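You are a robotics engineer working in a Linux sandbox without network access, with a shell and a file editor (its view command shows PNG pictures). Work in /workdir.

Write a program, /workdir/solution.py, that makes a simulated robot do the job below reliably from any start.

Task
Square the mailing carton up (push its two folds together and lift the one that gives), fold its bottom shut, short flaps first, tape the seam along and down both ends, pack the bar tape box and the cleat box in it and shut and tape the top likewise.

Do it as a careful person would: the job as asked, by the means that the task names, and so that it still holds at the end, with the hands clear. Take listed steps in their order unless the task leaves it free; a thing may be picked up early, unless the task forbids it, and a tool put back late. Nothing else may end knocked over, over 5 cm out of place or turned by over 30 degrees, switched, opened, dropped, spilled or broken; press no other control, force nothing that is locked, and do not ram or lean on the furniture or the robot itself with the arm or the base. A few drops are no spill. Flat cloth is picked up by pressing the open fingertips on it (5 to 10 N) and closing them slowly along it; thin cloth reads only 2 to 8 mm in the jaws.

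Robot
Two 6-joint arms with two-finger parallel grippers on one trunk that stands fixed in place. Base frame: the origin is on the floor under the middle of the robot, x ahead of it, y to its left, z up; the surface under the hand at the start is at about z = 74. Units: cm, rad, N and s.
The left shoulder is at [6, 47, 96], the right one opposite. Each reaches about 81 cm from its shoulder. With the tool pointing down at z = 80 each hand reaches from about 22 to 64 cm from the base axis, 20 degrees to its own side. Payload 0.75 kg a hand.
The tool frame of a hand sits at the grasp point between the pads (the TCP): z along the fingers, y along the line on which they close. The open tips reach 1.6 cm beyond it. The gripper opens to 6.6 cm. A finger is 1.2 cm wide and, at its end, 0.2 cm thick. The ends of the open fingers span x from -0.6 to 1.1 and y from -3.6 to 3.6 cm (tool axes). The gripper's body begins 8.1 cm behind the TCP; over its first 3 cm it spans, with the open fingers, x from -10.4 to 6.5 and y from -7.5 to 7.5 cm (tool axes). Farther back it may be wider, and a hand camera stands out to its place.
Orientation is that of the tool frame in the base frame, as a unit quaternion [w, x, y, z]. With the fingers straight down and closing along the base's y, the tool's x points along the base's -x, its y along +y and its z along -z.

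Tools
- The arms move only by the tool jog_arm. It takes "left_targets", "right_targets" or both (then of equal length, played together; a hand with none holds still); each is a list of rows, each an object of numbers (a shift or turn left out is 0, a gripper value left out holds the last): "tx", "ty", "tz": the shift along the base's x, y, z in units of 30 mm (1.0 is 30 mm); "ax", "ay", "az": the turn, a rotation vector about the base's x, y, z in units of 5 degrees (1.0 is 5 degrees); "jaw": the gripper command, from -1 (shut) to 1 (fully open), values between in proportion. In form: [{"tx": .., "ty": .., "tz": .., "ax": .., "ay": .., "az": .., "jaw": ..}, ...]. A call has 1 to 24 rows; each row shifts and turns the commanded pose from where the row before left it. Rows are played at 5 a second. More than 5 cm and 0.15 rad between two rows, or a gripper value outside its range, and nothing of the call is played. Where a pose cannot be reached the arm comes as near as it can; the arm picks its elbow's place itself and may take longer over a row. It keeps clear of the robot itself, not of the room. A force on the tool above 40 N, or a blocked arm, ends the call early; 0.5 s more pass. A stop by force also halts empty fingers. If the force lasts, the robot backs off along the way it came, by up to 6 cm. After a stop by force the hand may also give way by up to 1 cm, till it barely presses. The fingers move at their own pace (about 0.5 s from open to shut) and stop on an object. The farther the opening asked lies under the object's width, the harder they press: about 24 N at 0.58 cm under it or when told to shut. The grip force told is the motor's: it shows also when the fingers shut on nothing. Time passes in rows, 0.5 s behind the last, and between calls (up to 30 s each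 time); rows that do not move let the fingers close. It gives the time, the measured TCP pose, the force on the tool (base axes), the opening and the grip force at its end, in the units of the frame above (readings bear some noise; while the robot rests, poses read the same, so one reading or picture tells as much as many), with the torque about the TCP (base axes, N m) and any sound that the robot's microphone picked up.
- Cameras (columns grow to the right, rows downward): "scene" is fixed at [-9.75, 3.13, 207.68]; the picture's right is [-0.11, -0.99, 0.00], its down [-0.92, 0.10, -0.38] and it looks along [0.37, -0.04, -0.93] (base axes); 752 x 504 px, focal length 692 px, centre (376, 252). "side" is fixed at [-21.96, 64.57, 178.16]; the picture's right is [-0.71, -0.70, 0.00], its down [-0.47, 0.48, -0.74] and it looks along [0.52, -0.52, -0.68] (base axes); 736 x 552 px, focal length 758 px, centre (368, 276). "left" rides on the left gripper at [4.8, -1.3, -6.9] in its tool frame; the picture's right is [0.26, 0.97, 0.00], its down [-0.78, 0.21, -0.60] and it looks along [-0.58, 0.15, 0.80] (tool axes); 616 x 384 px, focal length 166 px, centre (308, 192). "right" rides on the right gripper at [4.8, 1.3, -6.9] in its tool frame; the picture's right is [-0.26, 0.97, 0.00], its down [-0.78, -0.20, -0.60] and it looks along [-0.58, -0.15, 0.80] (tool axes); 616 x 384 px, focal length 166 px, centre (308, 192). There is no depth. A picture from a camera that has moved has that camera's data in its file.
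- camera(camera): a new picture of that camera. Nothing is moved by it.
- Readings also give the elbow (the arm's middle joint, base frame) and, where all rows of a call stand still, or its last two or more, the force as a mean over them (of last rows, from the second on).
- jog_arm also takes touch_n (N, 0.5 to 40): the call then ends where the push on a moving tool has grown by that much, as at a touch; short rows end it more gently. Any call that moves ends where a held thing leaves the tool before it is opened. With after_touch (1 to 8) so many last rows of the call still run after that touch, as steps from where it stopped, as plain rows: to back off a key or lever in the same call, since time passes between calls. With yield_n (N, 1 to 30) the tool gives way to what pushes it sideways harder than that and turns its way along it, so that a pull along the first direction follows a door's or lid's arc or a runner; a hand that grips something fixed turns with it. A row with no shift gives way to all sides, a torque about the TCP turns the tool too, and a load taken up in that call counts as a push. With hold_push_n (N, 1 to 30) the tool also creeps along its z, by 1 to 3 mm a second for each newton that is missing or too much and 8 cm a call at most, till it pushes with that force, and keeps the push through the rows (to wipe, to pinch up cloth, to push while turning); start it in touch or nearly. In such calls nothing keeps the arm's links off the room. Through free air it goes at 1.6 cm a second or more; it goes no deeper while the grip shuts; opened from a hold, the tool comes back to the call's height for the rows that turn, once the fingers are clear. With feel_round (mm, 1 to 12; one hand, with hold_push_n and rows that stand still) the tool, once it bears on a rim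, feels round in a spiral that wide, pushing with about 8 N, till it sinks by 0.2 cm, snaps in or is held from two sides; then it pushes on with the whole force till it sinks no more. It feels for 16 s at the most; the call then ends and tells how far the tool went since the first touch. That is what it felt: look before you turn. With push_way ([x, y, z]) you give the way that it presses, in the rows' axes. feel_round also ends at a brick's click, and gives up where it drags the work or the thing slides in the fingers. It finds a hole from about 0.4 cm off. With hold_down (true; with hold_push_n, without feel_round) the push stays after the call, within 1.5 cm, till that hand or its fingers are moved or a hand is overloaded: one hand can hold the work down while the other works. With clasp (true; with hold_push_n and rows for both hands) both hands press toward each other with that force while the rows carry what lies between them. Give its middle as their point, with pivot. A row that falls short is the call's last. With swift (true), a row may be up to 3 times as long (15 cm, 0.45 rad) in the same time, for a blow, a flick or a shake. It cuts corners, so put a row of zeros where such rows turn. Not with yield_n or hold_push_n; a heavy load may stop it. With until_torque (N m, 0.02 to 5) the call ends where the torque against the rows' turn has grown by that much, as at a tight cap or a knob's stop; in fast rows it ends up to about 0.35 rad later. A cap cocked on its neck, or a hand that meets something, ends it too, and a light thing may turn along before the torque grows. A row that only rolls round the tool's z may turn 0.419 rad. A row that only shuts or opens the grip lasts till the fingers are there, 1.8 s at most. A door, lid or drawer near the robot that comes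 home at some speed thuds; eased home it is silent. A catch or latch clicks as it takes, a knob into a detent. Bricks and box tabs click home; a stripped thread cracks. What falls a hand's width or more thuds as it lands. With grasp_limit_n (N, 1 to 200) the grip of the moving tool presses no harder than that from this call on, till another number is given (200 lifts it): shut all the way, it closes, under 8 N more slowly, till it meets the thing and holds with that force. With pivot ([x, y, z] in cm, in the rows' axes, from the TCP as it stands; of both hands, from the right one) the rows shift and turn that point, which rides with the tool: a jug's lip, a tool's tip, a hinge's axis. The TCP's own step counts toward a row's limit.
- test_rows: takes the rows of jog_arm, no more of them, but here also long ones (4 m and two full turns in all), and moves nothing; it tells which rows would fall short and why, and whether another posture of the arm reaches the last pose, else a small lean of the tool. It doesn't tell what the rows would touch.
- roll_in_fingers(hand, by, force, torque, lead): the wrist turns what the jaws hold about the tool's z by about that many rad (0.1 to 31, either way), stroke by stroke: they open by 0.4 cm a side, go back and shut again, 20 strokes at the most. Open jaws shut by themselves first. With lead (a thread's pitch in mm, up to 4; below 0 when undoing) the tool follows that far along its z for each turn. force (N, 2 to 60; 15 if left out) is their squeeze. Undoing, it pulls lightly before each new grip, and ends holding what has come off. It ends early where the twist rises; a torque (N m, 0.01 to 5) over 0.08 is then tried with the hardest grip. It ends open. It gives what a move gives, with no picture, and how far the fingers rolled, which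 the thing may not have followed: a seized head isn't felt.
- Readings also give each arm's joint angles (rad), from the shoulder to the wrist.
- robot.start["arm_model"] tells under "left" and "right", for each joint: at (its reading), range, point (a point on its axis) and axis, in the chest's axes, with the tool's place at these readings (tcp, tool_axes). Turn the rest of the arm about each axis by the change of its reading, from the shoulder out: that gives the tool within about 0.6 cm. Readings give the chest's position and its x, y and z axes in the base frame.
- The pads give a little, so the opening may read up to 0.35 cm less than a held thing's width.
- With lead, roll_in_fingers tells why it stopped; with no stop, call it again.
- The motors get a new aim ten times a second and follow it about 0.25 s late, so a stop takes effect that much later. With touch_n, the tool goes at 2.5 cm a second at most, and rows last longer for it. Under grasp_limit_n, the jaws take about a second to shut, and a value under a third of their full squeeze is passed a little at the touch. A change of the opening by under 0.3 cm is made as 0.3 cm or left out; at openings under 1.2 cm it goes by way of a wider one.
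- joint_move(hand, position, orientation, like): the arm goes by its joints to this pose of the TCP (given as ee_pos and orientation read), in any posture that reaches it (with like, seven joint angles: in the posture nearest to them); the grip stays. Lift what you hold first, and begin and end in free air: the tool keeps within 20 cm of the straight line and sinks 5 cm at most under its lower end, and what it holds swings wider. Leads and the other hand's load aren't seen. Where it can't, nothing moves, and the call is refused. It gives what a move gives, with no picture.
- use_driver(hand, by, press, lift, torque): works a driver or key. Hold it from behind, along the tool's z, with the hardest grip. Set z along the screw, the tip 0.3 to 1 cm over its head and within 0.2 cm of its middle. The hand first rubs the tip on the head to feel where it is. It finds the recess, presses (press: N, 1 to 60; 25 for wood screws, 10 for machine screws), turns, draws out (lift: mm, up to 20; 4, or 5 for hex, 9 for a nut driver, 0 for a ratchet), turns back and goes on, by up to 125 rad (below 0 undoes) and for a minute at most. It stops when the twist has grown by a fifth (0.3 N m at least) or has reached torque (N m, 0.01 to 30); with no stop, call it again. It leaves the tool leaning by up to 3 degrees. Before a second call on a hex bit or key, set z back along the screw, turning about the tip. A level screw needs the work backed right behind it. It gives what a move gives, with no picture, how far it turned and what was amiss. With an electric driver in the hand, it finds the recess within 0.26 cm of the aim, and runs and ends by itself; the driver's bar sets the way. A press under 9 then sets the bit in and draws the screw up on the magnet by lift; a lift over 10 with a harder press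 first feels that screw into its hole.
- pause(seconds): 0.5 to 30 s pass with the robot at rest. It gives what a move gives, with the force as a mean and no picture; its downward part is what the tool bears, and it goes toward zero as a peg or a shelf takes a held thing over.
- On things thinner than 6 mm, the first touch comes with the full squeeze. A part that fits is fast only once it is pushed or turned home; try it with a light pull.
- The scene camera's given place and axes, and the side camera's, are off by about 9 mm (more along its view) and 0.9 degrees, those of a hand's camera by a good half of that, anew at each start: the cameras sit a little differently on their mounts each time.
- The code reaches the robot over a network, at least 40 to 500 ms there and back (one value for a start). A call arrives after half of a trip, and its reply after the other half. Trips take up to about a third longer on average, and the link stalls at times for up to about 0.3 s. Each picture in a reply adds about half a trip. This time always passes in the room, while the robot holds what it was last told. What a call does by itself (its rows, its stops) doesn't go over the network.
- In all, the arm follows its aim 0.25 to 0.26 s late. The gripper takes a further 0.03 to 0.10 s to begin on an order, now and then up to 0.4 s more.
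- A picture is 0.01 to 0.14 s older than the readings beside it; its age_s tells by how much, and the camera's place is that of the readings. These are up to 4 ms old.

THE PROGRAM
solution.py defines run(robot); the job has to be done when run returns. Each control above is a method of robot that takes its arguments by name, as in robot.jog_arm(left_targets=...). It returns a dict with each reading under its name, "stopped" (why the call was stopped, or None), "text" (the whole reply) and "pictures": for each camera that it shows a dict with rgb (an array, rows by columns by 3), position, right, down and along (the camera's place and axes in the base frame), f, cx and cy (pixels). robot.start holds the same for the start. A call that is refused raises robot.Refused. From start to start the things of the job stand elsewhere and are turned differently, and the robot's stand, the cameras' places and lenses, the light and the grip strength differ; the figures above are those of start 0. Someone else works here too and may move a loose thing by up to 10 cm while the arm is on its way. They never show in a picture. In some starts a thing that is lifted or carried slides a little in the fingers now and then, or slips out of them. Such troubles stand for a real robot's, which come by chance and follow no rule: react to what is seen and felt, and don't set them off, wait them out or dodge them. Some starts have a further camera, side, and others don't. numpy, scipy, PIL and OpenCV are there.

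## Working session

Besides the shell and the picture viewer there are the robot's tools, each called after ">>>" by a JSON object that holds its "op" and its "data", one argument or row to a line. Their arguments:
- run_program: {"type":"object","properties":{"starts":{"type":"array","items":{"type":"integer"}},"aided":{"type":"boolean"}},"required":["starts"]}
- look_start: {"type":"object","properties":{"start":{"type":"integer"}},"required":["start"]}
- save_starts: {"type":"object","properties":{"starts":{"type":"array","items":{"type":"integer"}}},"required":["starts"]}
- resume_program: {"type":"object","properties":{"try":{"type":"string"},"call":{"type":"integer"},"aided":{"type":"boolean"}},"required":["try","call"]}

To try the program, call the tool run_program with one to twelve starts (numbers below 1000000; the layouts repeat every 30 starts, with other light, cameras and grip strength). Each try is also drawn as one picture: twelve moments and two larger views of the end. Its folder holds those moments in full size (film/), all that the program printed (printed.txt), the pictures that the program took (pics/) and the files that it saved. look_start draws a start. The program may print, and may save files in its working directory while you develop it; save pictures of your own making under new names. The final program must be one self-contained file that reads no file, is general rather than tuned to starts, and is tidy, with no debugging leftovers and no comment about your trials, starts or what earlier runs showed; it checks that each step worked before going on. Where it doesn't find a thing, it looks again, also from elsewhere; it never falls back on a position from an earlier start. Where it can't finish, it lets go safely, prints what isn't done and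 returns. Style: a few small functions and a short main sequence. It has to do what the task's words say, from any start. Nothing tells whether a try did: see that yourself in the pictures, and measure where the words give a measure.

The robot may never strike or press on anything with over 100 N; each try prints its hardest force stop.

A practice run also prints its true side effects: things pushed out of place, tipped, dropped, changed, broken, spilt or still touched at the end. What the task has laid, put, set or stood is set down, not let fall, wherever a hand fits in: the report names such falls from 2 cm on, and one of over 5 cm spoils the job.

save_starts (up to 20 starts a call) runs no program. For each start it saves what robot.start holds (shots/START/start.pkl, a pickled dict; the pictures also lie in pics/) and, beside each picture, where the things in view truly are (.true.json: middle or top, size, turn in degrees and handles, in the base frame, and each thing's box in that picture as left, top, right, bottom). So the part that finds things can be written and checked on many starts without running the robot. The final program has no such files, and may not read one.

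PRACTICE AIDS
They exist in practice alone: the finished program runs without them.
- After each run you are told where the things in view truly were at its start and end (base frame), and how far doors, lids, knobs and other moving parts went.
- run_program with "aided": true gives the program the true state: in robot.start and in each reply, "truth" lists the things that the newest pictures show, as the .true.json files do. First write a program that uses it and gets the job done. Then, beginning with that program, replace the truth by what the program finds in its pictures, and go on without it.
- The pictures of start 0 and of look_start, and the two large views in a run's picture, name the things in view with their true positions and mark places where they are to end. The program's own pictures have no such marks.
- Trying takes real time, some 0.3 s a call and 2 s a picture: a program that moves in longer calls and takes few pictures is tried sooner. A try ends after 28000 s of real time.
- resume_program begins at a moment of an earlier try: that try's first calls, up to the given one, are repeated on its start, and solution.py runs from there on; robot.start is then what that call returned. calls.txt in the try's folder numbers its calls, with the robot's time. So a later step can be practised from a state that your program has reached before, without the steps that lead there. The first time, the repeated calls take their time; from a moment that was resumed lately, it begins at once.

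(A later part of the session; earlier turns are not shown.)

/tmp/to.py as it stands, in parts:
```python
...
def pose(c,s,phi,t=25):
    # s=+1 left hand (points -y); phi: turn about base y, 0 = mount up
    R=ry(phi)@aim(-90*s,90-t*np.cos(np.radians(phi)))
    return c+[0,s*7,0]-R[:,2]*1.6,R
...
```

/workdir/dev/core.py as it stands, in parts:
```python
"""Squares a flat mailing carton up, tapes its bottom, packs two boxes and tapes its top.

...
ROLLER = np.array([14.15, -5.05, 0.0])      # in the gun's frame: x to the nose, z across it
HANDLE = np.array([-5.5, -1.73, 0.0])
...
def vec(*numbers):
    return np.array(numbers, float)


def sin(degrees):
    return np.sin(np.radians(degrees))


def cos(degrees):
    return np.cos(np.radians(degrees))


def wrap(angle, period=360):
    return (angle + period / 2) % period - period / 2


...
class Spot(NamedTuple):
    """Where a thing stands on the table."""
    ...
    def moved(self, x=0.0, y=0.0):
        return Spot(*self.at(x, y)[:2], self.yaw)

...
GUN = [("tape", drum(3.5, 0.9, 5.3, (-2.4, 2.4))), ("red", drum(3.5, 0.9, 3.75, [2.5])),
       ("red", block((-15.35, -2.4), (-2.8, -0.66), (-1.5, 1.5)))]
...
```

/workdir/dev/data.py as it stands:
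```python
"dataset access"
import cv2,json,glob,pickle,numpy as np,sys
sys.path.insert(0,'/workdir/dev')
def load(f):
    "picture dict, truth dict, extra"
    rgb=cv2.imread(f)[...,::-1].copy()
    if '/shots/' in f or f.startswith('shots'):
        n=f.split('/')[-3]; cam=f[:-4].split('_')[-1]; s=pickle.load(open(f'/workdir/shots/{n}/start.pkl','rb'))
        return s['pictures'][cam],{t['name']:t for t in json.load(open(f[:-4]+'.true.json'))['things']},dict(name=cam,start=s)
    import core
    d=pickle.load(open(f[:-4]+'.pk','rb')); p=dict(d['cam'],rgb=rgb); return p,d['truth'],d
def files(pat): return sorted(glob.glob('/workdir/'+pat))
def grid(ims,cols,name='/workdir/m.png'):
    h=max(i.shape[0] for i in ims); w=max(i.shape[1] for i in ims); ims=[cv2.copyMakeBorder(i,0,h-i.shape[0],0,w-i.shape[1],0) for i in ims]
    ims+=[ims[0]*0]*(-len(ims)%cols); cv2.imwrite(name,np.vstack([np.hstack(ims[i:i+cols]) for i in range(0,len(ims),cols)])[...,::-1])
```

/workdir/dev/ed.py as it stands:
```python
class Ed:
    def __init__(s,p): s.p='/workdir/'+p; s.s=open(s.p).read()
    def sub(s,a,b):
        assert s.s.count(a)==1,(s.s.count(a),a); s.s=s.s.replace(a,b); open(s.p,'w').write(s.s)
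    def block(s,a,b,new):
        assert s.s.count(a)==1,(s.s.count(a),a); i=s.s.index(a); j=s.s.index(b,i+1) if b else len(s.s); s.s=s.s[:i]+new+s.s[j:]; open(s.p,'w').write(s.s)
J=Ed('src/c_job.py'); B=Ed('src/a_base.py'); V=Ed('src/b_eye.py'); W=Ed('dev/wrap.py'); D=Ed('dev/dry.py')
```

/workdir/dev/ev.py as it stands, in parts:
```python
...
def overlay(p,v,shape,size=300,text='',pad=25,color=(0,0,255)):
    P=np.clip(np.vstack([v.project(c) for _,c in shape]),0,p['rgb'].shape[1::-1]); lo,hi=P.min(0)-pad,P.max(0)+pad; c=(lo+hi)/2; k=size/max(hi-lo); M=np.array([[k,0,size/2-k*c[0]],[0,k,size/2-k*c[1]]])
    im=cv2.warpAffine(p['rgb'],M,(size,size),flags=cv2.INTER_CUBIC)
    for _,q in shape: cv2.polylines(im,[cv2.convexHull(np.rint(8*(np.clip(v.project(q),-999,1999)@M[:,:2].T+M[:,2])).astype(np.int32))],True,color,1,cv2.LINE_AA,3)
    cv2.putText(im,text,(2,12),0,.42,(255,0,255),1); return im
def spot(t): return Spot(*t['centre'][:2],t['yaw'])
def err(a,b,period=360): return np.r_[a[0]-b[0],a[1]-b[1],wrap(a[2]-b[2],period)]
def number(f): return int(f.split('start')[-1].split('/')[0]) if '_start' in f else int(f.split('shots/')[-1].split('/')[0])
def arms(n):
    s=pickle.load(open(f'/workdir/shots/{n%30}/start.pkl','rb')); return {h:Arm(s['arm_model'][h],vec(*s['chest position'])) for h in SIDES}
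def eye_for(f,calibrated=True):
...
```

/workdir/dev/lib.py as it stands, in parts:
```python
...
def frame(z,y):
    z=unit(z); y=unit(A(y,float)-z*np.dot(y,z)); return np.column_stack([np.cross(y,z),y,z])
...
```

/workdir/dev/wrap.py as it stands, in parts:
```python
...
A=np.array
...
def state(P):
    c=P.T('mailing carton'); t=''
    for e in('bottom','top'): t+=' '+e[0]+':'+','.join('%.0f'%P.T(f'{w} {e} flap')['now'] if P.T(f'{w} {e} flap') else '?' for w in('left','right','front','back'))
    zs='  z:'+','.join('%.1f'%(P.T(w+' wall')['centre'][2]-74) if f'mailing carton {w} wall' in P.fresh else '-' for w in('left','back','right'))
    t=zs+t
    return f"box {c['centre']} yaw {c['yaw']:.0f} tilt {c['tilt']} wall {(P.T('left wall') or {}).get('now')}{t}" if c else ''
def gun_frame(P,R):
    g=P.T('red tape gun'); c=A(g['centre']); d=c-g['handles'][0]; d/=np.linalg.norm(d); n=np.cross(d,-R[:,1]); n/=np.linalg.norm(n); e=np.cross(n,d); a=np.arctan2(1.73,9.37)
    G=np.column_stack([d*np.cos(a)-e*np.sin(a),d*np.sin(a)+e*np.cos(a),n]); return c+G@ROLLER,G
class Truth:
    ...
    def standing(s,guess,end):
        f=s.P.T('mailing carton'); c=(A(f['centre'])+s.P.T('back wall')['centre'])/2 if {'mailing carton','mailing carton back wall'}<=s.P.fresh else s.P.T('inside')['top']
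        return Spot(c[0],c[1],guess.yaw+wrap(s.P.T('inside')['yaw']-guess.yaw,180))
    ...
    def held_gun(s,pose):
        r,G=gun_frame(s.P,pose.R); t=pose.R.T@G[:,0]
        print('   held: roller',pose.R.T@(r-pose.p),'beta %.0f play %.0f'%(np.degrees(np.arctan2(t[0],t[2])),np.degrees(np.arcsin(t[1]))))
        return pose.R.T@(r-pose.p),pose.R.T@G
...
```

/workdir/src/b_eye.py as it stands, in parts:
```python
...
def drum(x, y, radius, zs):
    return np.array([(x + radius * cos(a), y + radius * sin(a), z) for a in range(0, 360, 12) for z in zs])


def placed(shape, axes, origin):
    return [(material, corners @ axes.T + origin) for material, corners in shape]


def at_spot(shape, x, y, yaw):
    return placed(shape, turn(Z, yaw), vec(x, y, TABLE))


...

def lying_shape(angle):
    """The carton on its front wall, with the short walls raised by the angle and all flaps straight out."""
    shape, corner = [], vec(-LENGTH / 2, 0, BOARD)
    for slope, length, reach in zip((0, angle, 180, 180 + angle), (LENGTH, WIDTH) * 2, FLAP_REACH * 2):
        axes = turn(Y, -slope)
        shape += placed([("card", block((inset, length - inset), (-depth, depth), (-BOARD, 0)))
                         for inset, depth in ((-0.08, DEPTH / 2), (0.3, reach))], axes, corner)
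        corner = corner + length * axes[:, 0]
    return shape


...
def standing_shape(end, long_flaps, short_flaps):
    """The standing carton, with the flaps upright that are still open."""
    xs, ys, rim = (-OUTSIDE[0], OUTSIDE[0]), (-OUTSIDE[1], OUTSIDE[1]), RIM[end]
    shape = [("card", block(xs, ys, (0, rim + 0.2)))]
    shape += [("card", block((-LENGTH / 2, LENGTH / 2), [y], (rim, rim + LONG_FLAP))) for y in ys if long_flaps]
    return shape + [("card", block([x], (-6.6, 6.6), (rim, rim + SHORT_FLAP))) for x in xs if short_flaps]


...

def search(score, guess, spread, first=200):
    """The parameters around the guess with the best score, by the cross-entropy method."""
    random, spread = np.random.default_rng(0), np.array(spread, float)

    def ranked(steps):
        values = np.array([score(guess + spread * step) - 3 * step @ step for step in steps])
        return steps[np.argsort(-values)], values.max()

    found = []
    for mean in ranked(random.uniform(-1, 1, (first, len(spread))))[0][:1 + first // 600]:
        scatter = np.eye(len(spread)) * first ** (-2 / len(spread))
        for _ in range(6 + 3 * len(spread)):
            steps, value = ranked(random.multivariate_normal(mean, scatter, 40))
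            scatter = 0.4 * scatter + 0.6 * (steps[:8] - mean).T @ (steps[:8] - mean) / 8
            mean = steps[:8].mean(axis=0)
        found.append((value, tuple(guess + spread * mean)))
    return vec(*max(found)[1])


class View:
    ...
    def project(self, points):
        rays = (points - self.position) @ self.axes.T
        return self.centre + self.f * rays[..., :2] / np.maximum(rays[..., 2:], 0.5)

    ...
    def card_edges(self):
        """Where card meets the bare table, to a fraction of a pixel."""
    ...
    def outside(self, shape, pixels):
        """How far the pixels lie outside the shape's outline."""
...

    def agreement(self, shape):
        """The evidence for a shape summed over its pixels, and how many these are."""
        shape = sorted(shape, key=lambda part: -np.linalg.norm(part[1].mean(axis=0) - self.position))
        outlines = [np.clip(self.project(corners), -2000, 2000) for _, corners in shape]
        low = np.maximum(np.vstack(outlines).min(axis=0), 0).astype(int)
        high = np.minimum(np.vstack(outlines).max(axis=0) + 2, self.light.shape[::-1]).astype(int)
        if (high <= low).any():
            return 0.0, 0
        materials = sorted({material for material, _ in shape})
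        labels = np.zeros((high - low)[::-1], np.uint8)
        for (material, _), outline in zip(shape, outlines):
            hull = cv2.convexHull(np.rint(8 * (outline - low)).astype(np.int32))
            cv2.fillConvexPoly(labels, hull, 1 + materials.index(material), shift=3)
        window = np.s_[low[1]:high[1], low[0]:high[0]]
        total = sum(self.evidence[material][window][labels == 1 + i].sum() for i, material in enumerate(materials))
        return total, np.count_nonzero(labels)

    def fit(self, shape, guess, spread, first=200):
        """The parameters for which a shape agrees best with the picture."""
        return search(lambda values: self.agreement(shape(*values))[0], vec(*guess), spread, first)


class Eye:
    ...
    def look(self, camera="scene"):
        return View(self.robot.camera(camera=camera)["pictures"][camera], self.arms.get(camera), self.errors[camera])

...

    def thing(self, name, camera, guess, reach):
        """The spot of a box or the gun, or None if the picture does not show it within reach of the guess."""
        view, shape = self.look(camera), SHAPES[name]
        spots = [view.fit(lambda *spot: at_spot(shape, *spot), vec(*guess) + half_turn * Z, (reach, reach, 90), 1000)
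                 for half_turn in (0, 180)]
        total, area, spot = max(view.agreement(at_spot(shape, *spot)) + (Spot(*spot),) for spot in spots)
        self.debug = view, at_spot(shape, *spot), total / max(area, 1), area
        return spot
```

View /workdir/m.png

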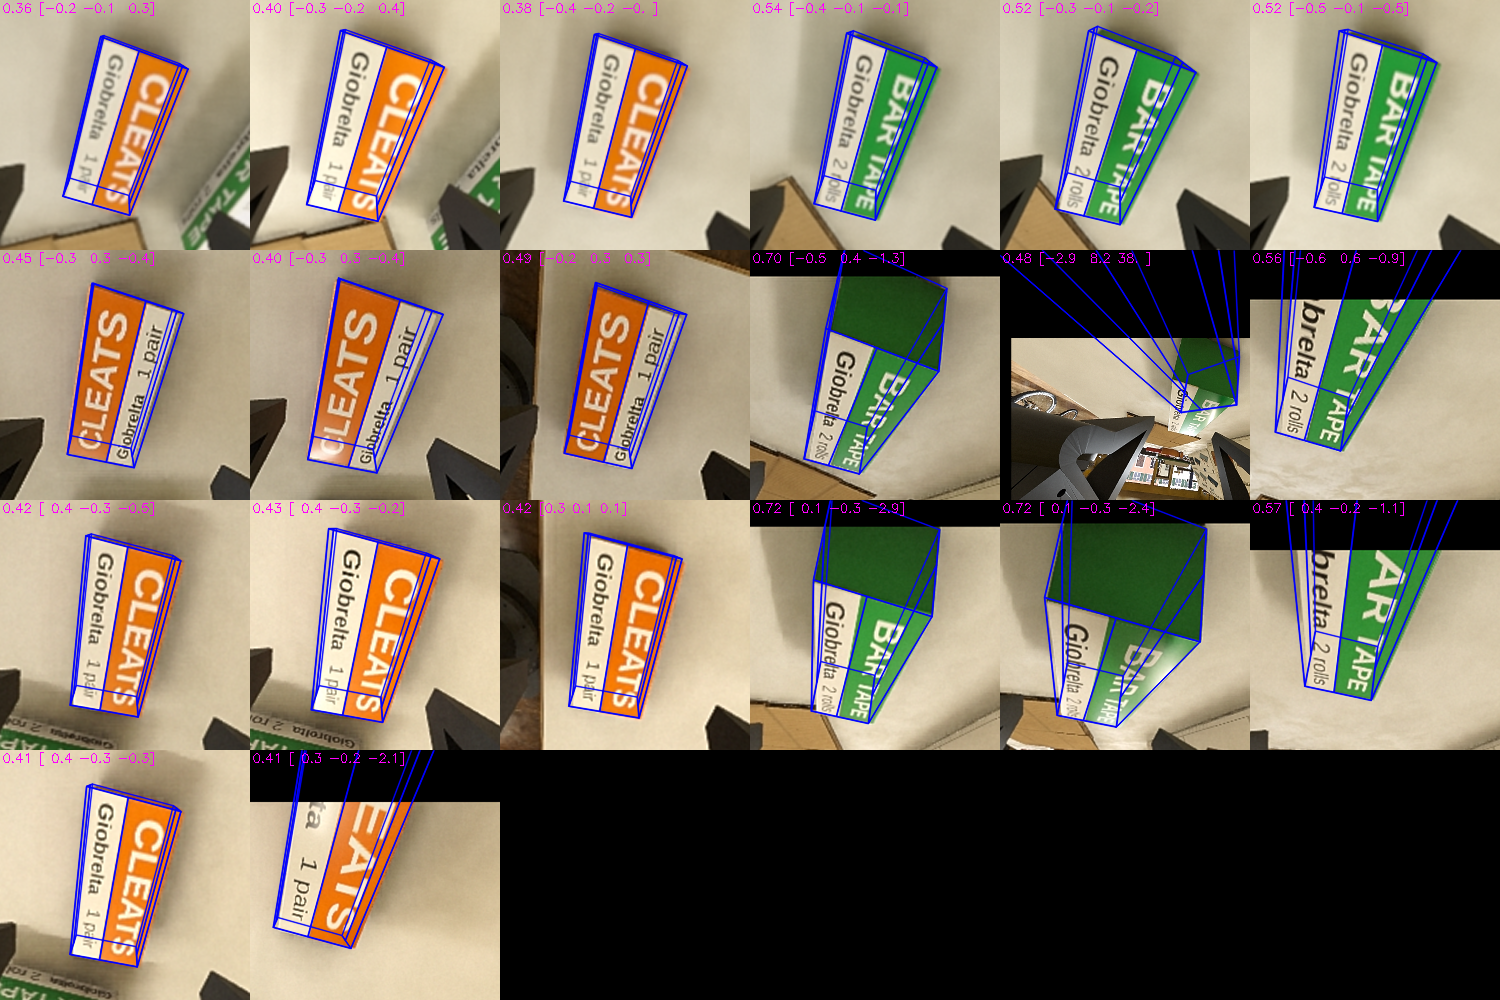

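```bash
cd /workdir; PYTHONPATH=dev python3 - <<'E'
from ed import *
V.sub('''    for mean in ranked(random.uniform(-1, 1, (first, len(spread))))[0][:1 + first // 600]:
''','''    for scale, count in ((0.2, 100), (1, first), (1, first)):
        mean = ranked(scale * random.uniform(-1, 1, (count, len(spread))))[0][0]
''')
V.sub("def search(score, guess, spread, first=200):","def search(score, guess, spread, first=400):")
V.sub("def fit(self, shape, guess, spread, first=200):","def fit(self, shape, guess, spread):")
V.sub("vec(*guess), spread, first)","vec(*guess), spread)")
V.sub("(reach, reach, 90), 1000)","(reach, reach, 90))")
V.sub('''    def agreement(''','''    def support(self, shape):
        """The share of the shape's outline along which card meets the bare table."""
        mask = np.zeros(self.light.shape, np.uint8)
        for _, corners in shape:
            cv2.fillConvexPoly(mask, cv2.convexHull(np.rint(self.project(corners)).astype(np.int32)), 1)
        outline = np.count_nonzero(mask - cv2.erode(mask, np.ones((3, 3))))
        return np.count_nonzero(np.abs(self.outside(shape, self.card_edges())) < 1.5) / max(outline, 1), self.pale[mask > 0].mean()

    def agreement(''')
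V.sub('''    def thing(''','''    def carton(self, shape, guess, spread):
        """The parameters of the carton's shape in a new scene picture; the first three are its spot."""
        view = self.look()
        values = view.fit(lambda x, y, yaw, *more: at_spot(shape(*more), x, y, yaw), guess, spread)
        self.debug = view, at_spot(shape(*values[3:]), *values[:3]), view.support(at_spot(shape(*values[3:]), *values[:3]))
        return Spot(*values[:3]), *values[3:]

    def flat(self, guess):
        return self.carton(flat_shape, guess, (14, 14, 90))[0]

    def lying(self, guess):
        """The spot of the carton's lowest wall and the angle of its short walls."""
        front, angle = self.carton(lambda angle: lying_shape(np.clip(angle, 2, 95)), (*guess, 48), (12, 12, 25, 55))
        return front, np.clip(angle, 2, 95)

    def standing(self, guess, end, long_flaps=True, short_flaps=True):
        shape = standing_shape(end, long_flaps, short_flaps)
        return self.carton(lambda: shape, guess, (12, 12, 45))[0]

    def thing(''')
E
dev/build; cat > dev/t3.py <<'E'
from ev import *
ims=[]; SH={9:(0.18,0.42,0),13:(.43,.17,0),20:(-.38,-.34,0)}; rng=np.random.default_rng(0)
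for f in files('runs/*/*_lying.png'):
    e,p,T,d=eye_for(f)
    if 'mailing carton' not in T: continue
    g=spot(T['mailing carton']); a=[abs(k-T['mailing carton '+w+' wall']['now']) for w,k in(('left',0),('right',0),('back',180)) if f'mailing carton {w} wall' in T][0]
    t=time.time(); s,an=e.lying(g.moved(*rng.uniform(-3,3,2))); v,sh,q=e.debug; er=err(s,g)-SH.get(number(f),0)
    ims.append(overlay(p,v,sh,200,'%d %.0f/%.0f %s'%(number(f),an,a,np.round(er,1)),10)); cv2.putText(ims[-1],'%.2f %.2f'%q,(2,195),0,.45,(255,0,255),1)
print(time.time()-t); grid(ims,8)
E
time python3 dev/t3.py
```

```text
1.4260947704315186
real	0m58.845s
user	0m58.399s
sys	0m0.160s
```

View /workdir/m.png

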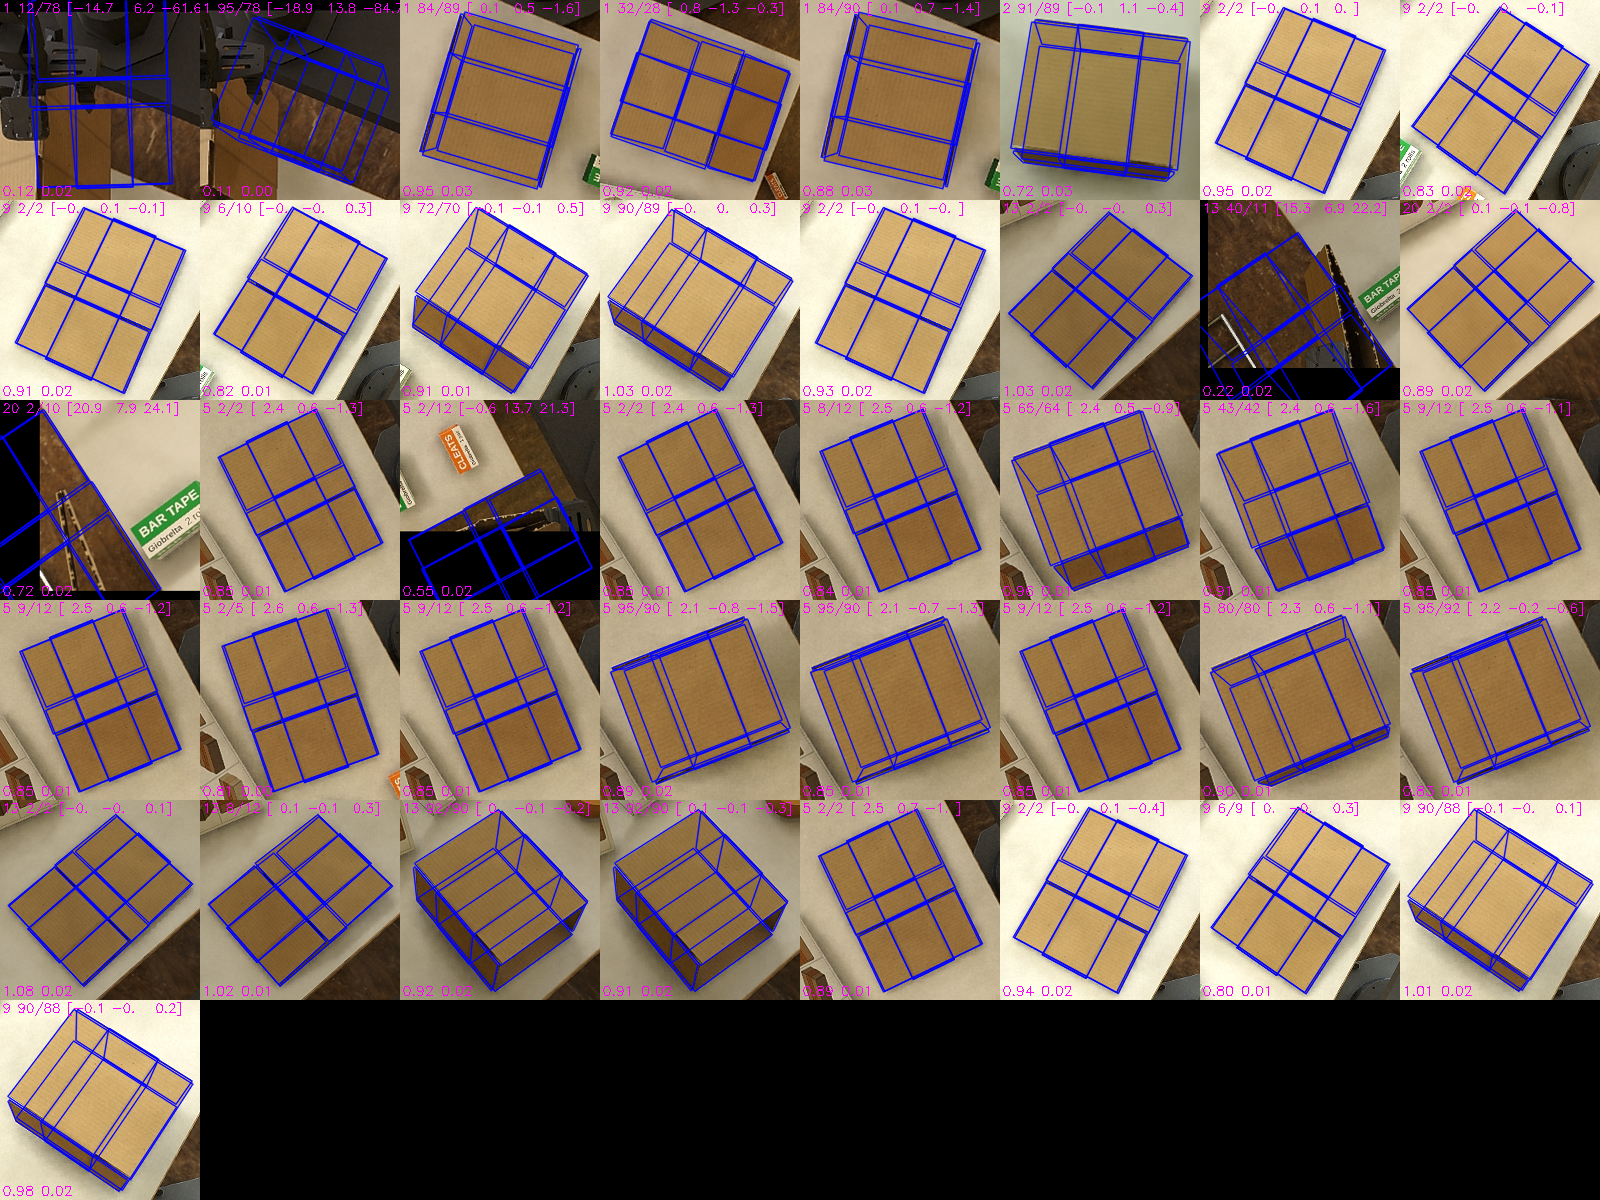

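```bash
cd /workdir; cat > dev/t3.py <<'E'
from ev import *
ims=[]; SH={9:(0.18,0.42,0),13:(.43,.17,0),20:(-.38,-.34,0)}; rng=np.random.default_rng(0)
for f in files('runs/*/*_standing.png')+files('runs/*/*_shut.png'):
    e,p,T,d=eye_for(f); guess,end=d['args']
    if 'mailing carton inside' not in T: continue
    c=T['mailing carton inside']; cc=(vec(*T['mailing carton']['centre'])+T['mailing carton back wall']['centre'])/2 if {'mailing carton','mailing carton back wall'}<=set(T) else c['top']
    g=Spot(*cc[:2],guess.yaw+wrap(c['yaw']-guess.yaw,180)); now=lambda w:T.get(f'mailing carton {w} {end} flap',{}).get('now')
    lg='standing' in f; sf=lg and (now('left') or now('right') or 0)<45
    if len(ims)>55: break
    if not lg and rng.random()<.3: continue
    t=time.time(); s=e.standing(g.moved(*rng.uniform(-3,3,2)),end,lg,sf); v,sh,q=e.debug; er=err(s,g)-SH.get(number(f),0)
    ims.append(overlay(p,v,sh,200,'%d %s'%(number(f),np.round(er,1)),10)); cv2.putText(ims[-1],'%.2f %.2f '%q+f[14:17]+f[f.rindex('/'):][:4],(2,195),0,.45,(255,0,255),1)
print(time.time()-t); grid(ims,8)
E
time python3 dev/t3.py
```

```text
0.3352944850921631
real	0m24.604s
user	0m24.608s
sys	0m0.159s
```

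View /workdir/m.png

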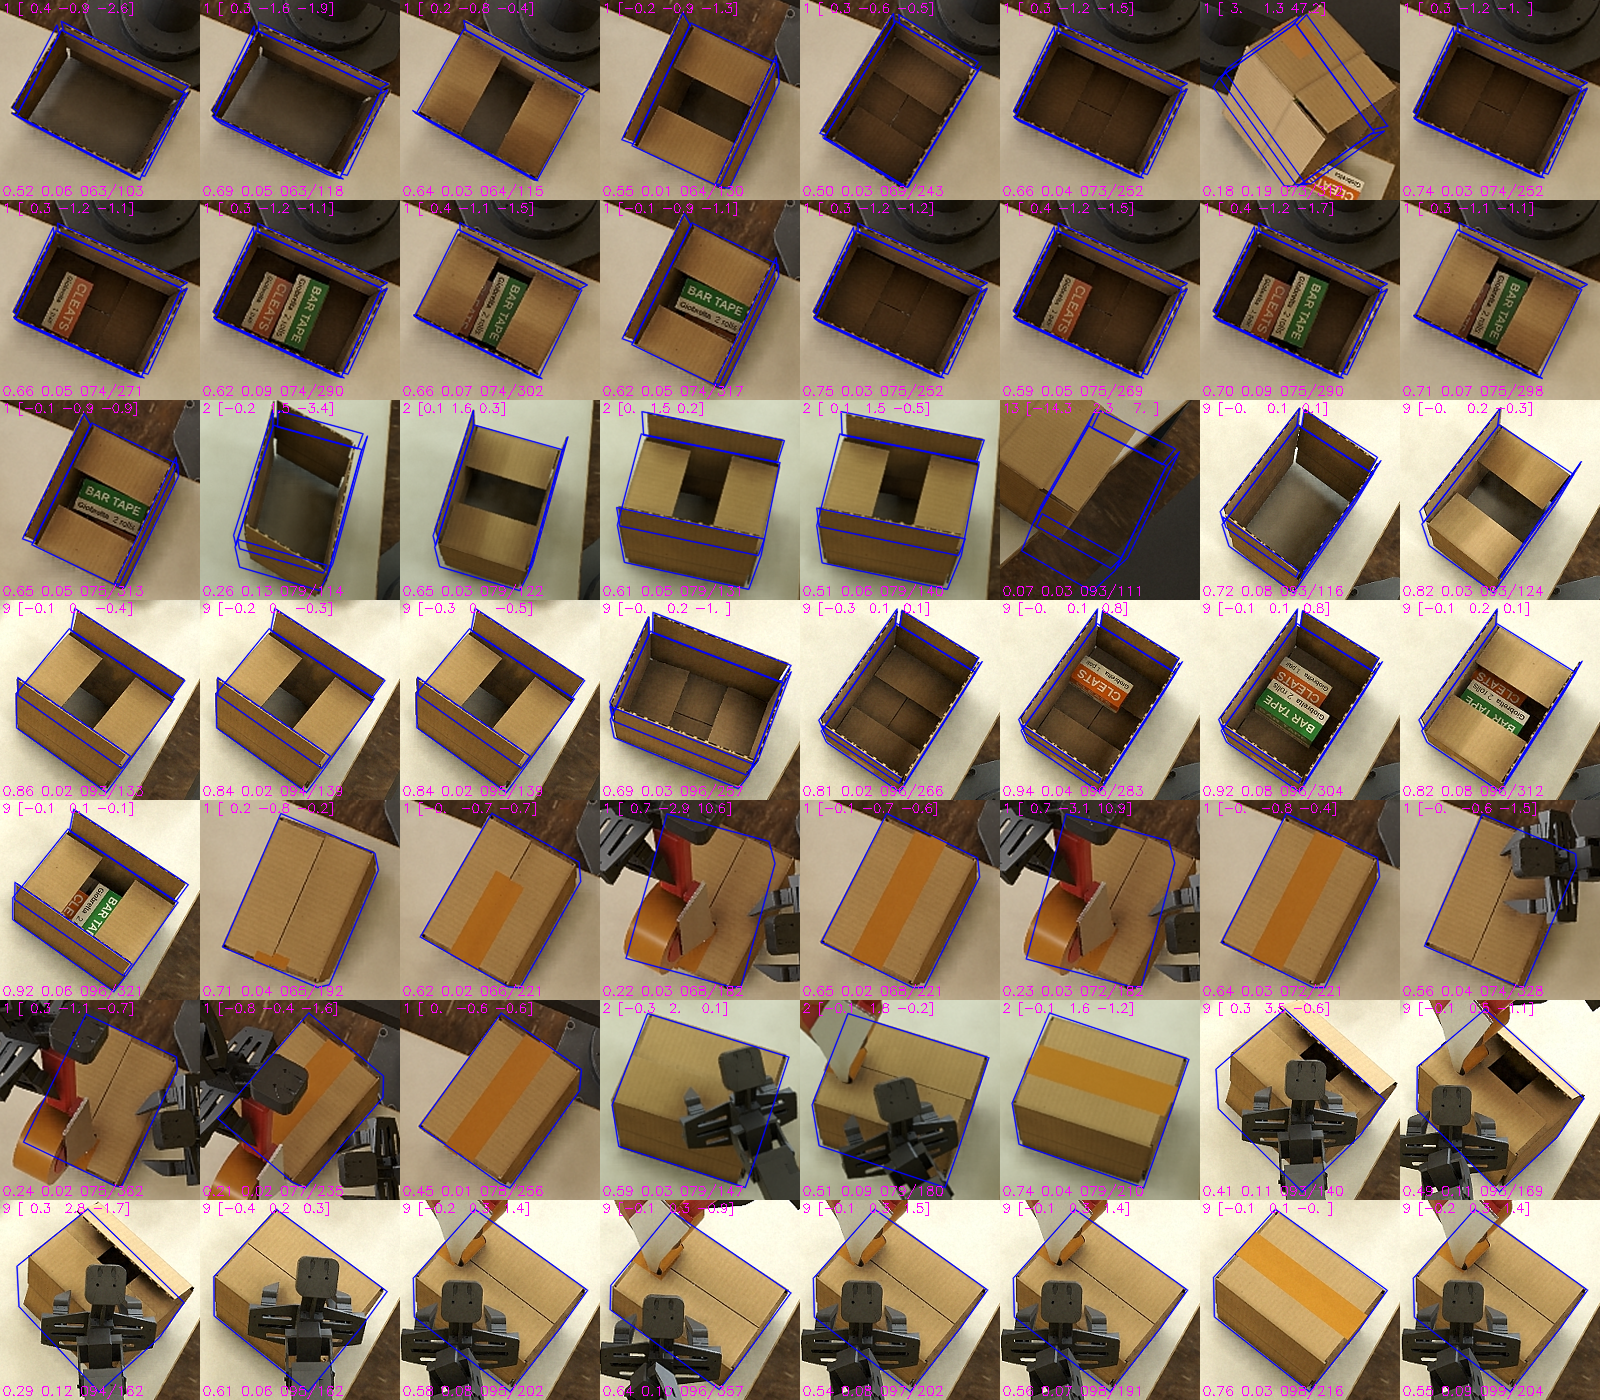

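```bash
cd /workdir; ls runs/*/*held_gun_right.png | tr '\n' ' ' | sed 's/runs\///g; s/_held_gun_right.png//g'; grep -h "held:" runs/0[6-9]*/log.txt runs/10*/log.txt | awk '!s[$0]++' | cut -c9-70 | tr '\n' '|' | cut -c1-2200; cat > dev/t3.py <<'E'
from ev import *
import wrap as Wr
ims=[]; SH={9:(0.18,0.42,0)}
for f in files('runs/10[12]_start9/*held_gun_right.png')[-5:]+files('runs/096_start9/*held_gun_right.png')[-1:]:
    v,p,T,d=view(f); e=eye_for(f)[0]; a=e.arms['right']
    class P:
        def T(n): return T[n]
    r,G=Wr.gun_frame(P,a.pose.R); c=vec(*T['red tape gun']['centre'])+SH[9]
    print(a.pose.R.T@(c-a.pose.p),a.pose.R.T@G[:,0],a.pose.R.T@G[:,1],a.pose.R.T@(r+SH[9]-a.pose.p))
    sh=placed(GUN[:2]+[('x',drum(*ROLLER[:2],1.2,(-2.5,2.5)))],G,c); i=T['mailing carton inside']; sh+=at_spot(standing_shape('bottom' if i['top'][2]>88 else 'top',0,0),i['top'][0]+.18,i['top'][1]+.42,i['yaw'])
    im=p['rgb'].copy()
    for _,q in sh: cv2.polylines(im,[cv2.convexHull(np.rint(8*np.clip(v.project(q),-999,1999)).astype(np.int32))],True,(0,0,255),1,cv2.LINE_AA,3)
    ims.append(cv2.resize(im[:230,130:480],None,fx=1.5,fy=1.5,interpolation=cv2.INTER_CUBIC))
grid(ims,3)
E
python3 dev/t3.py
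```

```text
077_start1/212 077_start1/217 077_start1/221 078_start1/213 078_start1/218 079_start2/160 079_start2/167 093_start9/151 093_start9/156 095_start9/173 095_start9/178 096_start9/339 096_start9/344 097_start9/173 097_start9/178 098_start9/173 098_start9/178 099_start9/173 099_start9/178 099_start9/215 100_start9/173 100_start9/178 100_start9/215 101_start9/173 101_start9/178 101_start9/221 102_start9/173 102_start9/178 102_start9/221  roller [12.84  3.9  16.02] beta 39 play 1| roller [12.21  3.45 16.48] beta 37 play 0| roller [ 9.5   3.59 18.23] beta 28 play 1| roller [ 9.17  3.52 18.42] beta 27 play 1| roller [ 9.34  3.7  18.4 ] beta 27 play 1| roller [ 8.86  3.51 18.69] beta 26 play 0| roller [ 9.1   3.96 18.5 ] beta 26 play 2| roller [ 8.88  3.67 18.64] beta 26 play 1| roller [ 9.25  3.94 18.37] beta 27 play 1| roller [ 8.84  3.67 18.68] beta 26 play 1| roller [ 8.94  3.5  18.69] beta 26 play 0| roller [ 9.26  3.94 18.36] beta 27 play 1| roller [ 8.88  3.64 18.67] beta 26 play 1| roller [ 8.81  3.91 18.81] beta 25 play 2| roller [ 8.52  3.65 18.95] beta 25 play 1| roller [ 8.9   3.57 18.65] beta 26 play 0| roller [ 8.45  5.51 18.33] beta 25 play 6| roller [ 8.58  5.17 18.36] beta 25 play 5| roller [ 8.57  5.18 18.45] beta 25 play 5| roller [ 8.41  5.58 18.32] beta 25 play 6| roller [ 8.68  5.   18.41] beta 25 play 5| roller [ 8.08  5.3  18.43] beta 25 play 4| roller [ 7.93  2.7  19.1 ] beta 24 play -2| roller [ 9.41  3.68 18.47] beta 27 play -0| roller [ 6.69  3.14 19.04] beta 20 play 0| roller [ 9.56  3.85 18.48] beta 27 play 0| roller [ 7.19  3.33 18.96] beta 21 play 1| roller [ 9.7   3.83 18.33] beta 27 play 0| roller [ 7.31  3.24 18.85] beta 21 play 1| roller [ 7.13  3.51 18.95] beta 21 play 1| roller [ 7.18  3.62 18.93] beta 21 play 1| roller [10.32  5.6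  18.9 ] beta 27 play 4| roller [ 7.18  3.46 18.97] beta 21 play 1| roller [10.83  5.23 18.88] beta 28 play 3| roller [ 8.33  3.53 19.03] beta 24 play 1| roller [10.86  5.17 19.  ] beta 28 play 3| roller [ 6.3   3.28 19.48] beta 19 play 0| roller [ 9.29  5.33 19.4 ] beta 25 play 4|
[ 3.39 -1.95  6.78] [ 0.45 -0.    0.89] [-0. -1. -0.] [ 9.82  3.06 19.4 ]
[ 2.98 -1.92  6.89] [ 0.44 -0.01  0.9 ] [-0.   -1.   -0.01] [ 9.16  3.04 19.66]
[ 2.39 -1.58  6.52] [ 0.41 -0.    0.91] [-0. -1. -0.] [ 8.14  3.47 19.45]
[ 2.47 -1.9   6.76] [ 0.38 -0.    0.93] [-0. -1. -0.] [ 7.79  3.13 19.88]
[ 2.24 -1.83  6.87] [ 0.39 -0.    0.92] [-0. -1. -0.] [ 7.78  3.19 19.91]
[ 2.85 -1.85  6.37] [ 0.41 -0.    0.91] [-0. -1. -0.] [ 8.62  3.17 19.29]
```

View /workdir/m.png

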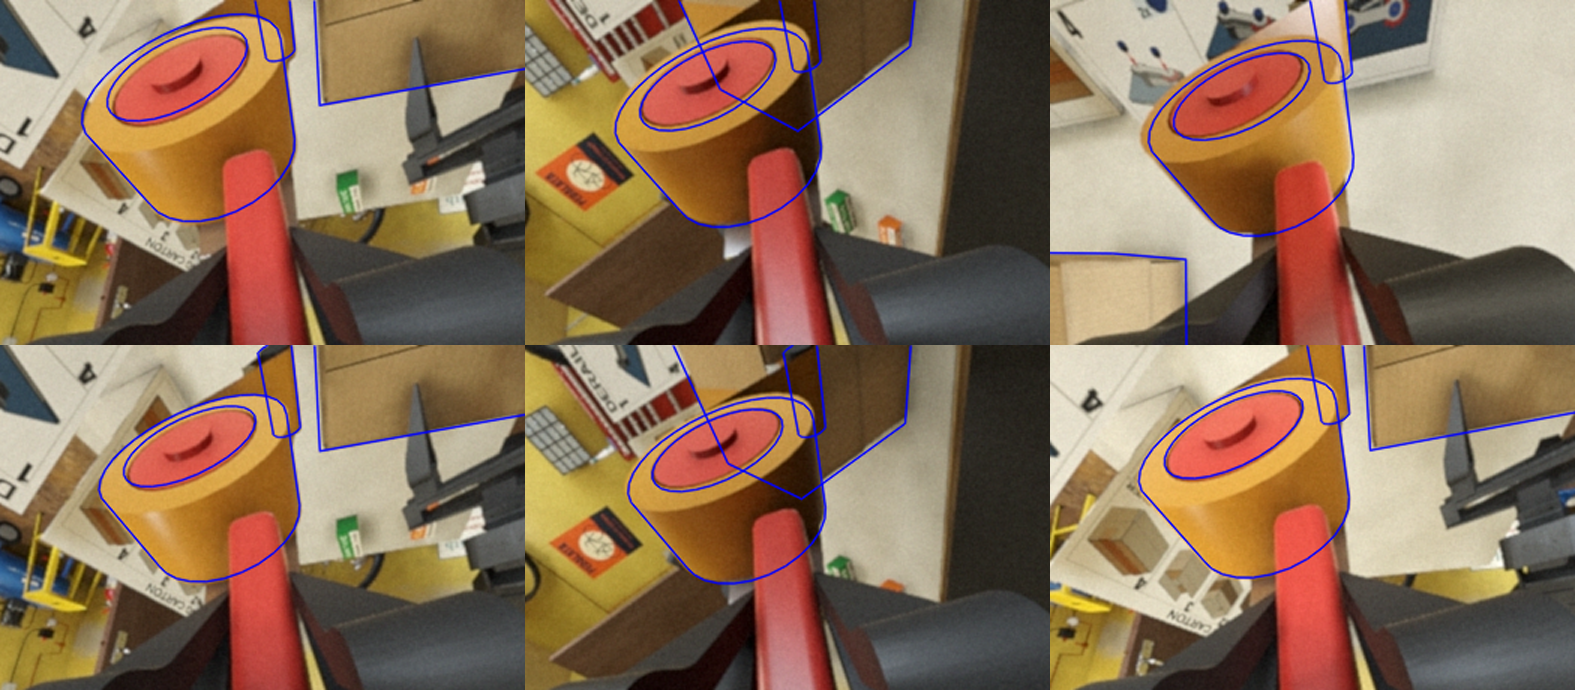

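```bash
cd /workdir; PYTHONPATH=dev python3 - <<'E'
from ed import *
V.sub('''def lying_shape(''','''def gun_in_hand(x, z, angle):
    """The gun's axes and origin in the tool's frame, with its handle at x, z and swung by the angle."""
    axes = np.column_stack([vec(sin(angle), 0, cos(angle)), -Y, vec(cos(angle), 0, -sin(angle))])
    return axes, vec(x, 0, z) - axes @ HANDLE


def lying_shape(''')
V.sub('''    def thing(''','''    def held_gun(self):
        """The gun's axes and origin in the right tool's frame."""
        view, hand = self.look("right"), self.arms["right"].pose

        def shape(*values):
            return placed(placed(GUN, *gun_in_hand(*values)), hand.R, hand.p)
        values = view.fit(shape, (0.4, 1.6, 25), (2.5, 3, 20))
        total, area = view.agreement(shape(*values))
        self.debug = view, shape(*values), total / max(area, 1), values
        return gun_in_hand(*values)

    def thing(''')
E
dev/build; cat > dev/t3.py <<'E'
from ev import *
import wrap as Wr
ims=[]; SH={9:(0.18,0.42,0)}; seen=set()
for f in files('runs/*_start9/*held_gun_right.png')+files('runs/079_start2/*held_gun_right.png')+files('runs/078_start1/*held_gun_right.png'):
    e,p,T,d=eye_for(f); a=e.arms['right']
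    class P:
        def T(n): return T[n]
    r,G=Wr.gun_frame(P,a.pose.R); r=a.pose.R.T@(r+SH.get(number(f),0)-a.pose.p); t=a.pose.R.T@G[:,0]
    if tuple(r.round(1)) in seen: continue
    seen.add(tuple(r.round(1))); A,o=e.held_gun(); v,sh,q,x=e.debug
    print(f[14:28],x,'q %.2f'%q,'beta true %.1f'%np.degrees(np.arctan2(t[0],t[2])),'roller err',o+A@ROLLER-r)
    ims.append(overlay(p,v,sh,300,f[14:28],10))
grid(ims[-10:],5)
E
python3 dev/t3.py
```

```text
093_start9/151 [ 0.31  1.77 23.37] q 0.58 beta true 23.6 roller err [0.15 0.   0.37]
093_start9/156 [ 0.33  0.82 23.91] q 0.50 beta true 23.4 roller err [ 0.14  0.38 -0.62]
095_start9/173 [ 0.32  1.71 23.99] q 0.66 beta true 24.0 roller err [ 0.17 -0.15  0.21]
095_start9/178 [ 0.41  1.31 25.28] q 0.55 beta true 23.5 roller err [ 0.37  0.12 -0.33]
096_start9/339 [ 0.39  1.53 24.07] q 0.68 beta true 24.5 roller err [ 0.05 -0.17  0.21]
096_start9/344 [ 0.46  1.42 24.42] q 0.58 beta true 24.1 roller err [-0.04  0.15  0.02]
097_start9/178 [ 0.45  1.25 24.88] q 0.56 beta true 23.8 roller err [ 0.14  0.28 -0.34]
098_start9/178 [ 0.44  1.52 23.91] q 0.56 beta true 24.0 roller err [-0.25  0.12  0.12]
099_start9/215 [ 0.73  1.87 23.33] q 0.47 beta true 25.0 roller err [-0.12 -0.18  0.39]
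100_start9/178 [ 0.45  1.49 23.85] q 0.56 beta true 23.9 roller err [-0.23  0.11  0.11]
100_start9/215 [ 0.63  1.69 27.36] q 0.48 beta true 26.3 roller err [ 0.51  0.2  -0.36]
101_start9/178 [ 0.62  1.81 28.81] q 0.53 beta true 27.0 roller err [ 0.28  0.26 -0.37]
101_start9/221 [ 0.69  1.74 27.66] q 0.49 beta true 25.9 roller err [ 0.65  0.28 -0.51]
102_start9/178 [ 0.13  1.65 24.4 ] q 0.56 beta true 22.1 roller err [ 0.46  0.19 -0.33]
102_start9/221 [ 0.23  1.6  24.34] q 0.48 beta true 23.0 roller err [ 0.56  0.13 -0.4 ]
079_start2/160 [ 0.82  0.78 20.7 ] q 0.56 beta true 24.8 roller err [-0.25 -2.1   0.77]
079_start2/167 [ 0.71  0.46 20.65] q 0.45 beta true 24.1 roller err [-0.29  0.62 -0.26]
078_start1/213 [ 1.87 10.81 -0.48] q 0.23 beta true 25.2 roller err [-6.71 -2.26 12.14]
078_start1/218 [ 1.25 -0.36 19.63] q 0.43 beta true 25.4 roller err [-0.82 -1.68 -0.26]
```

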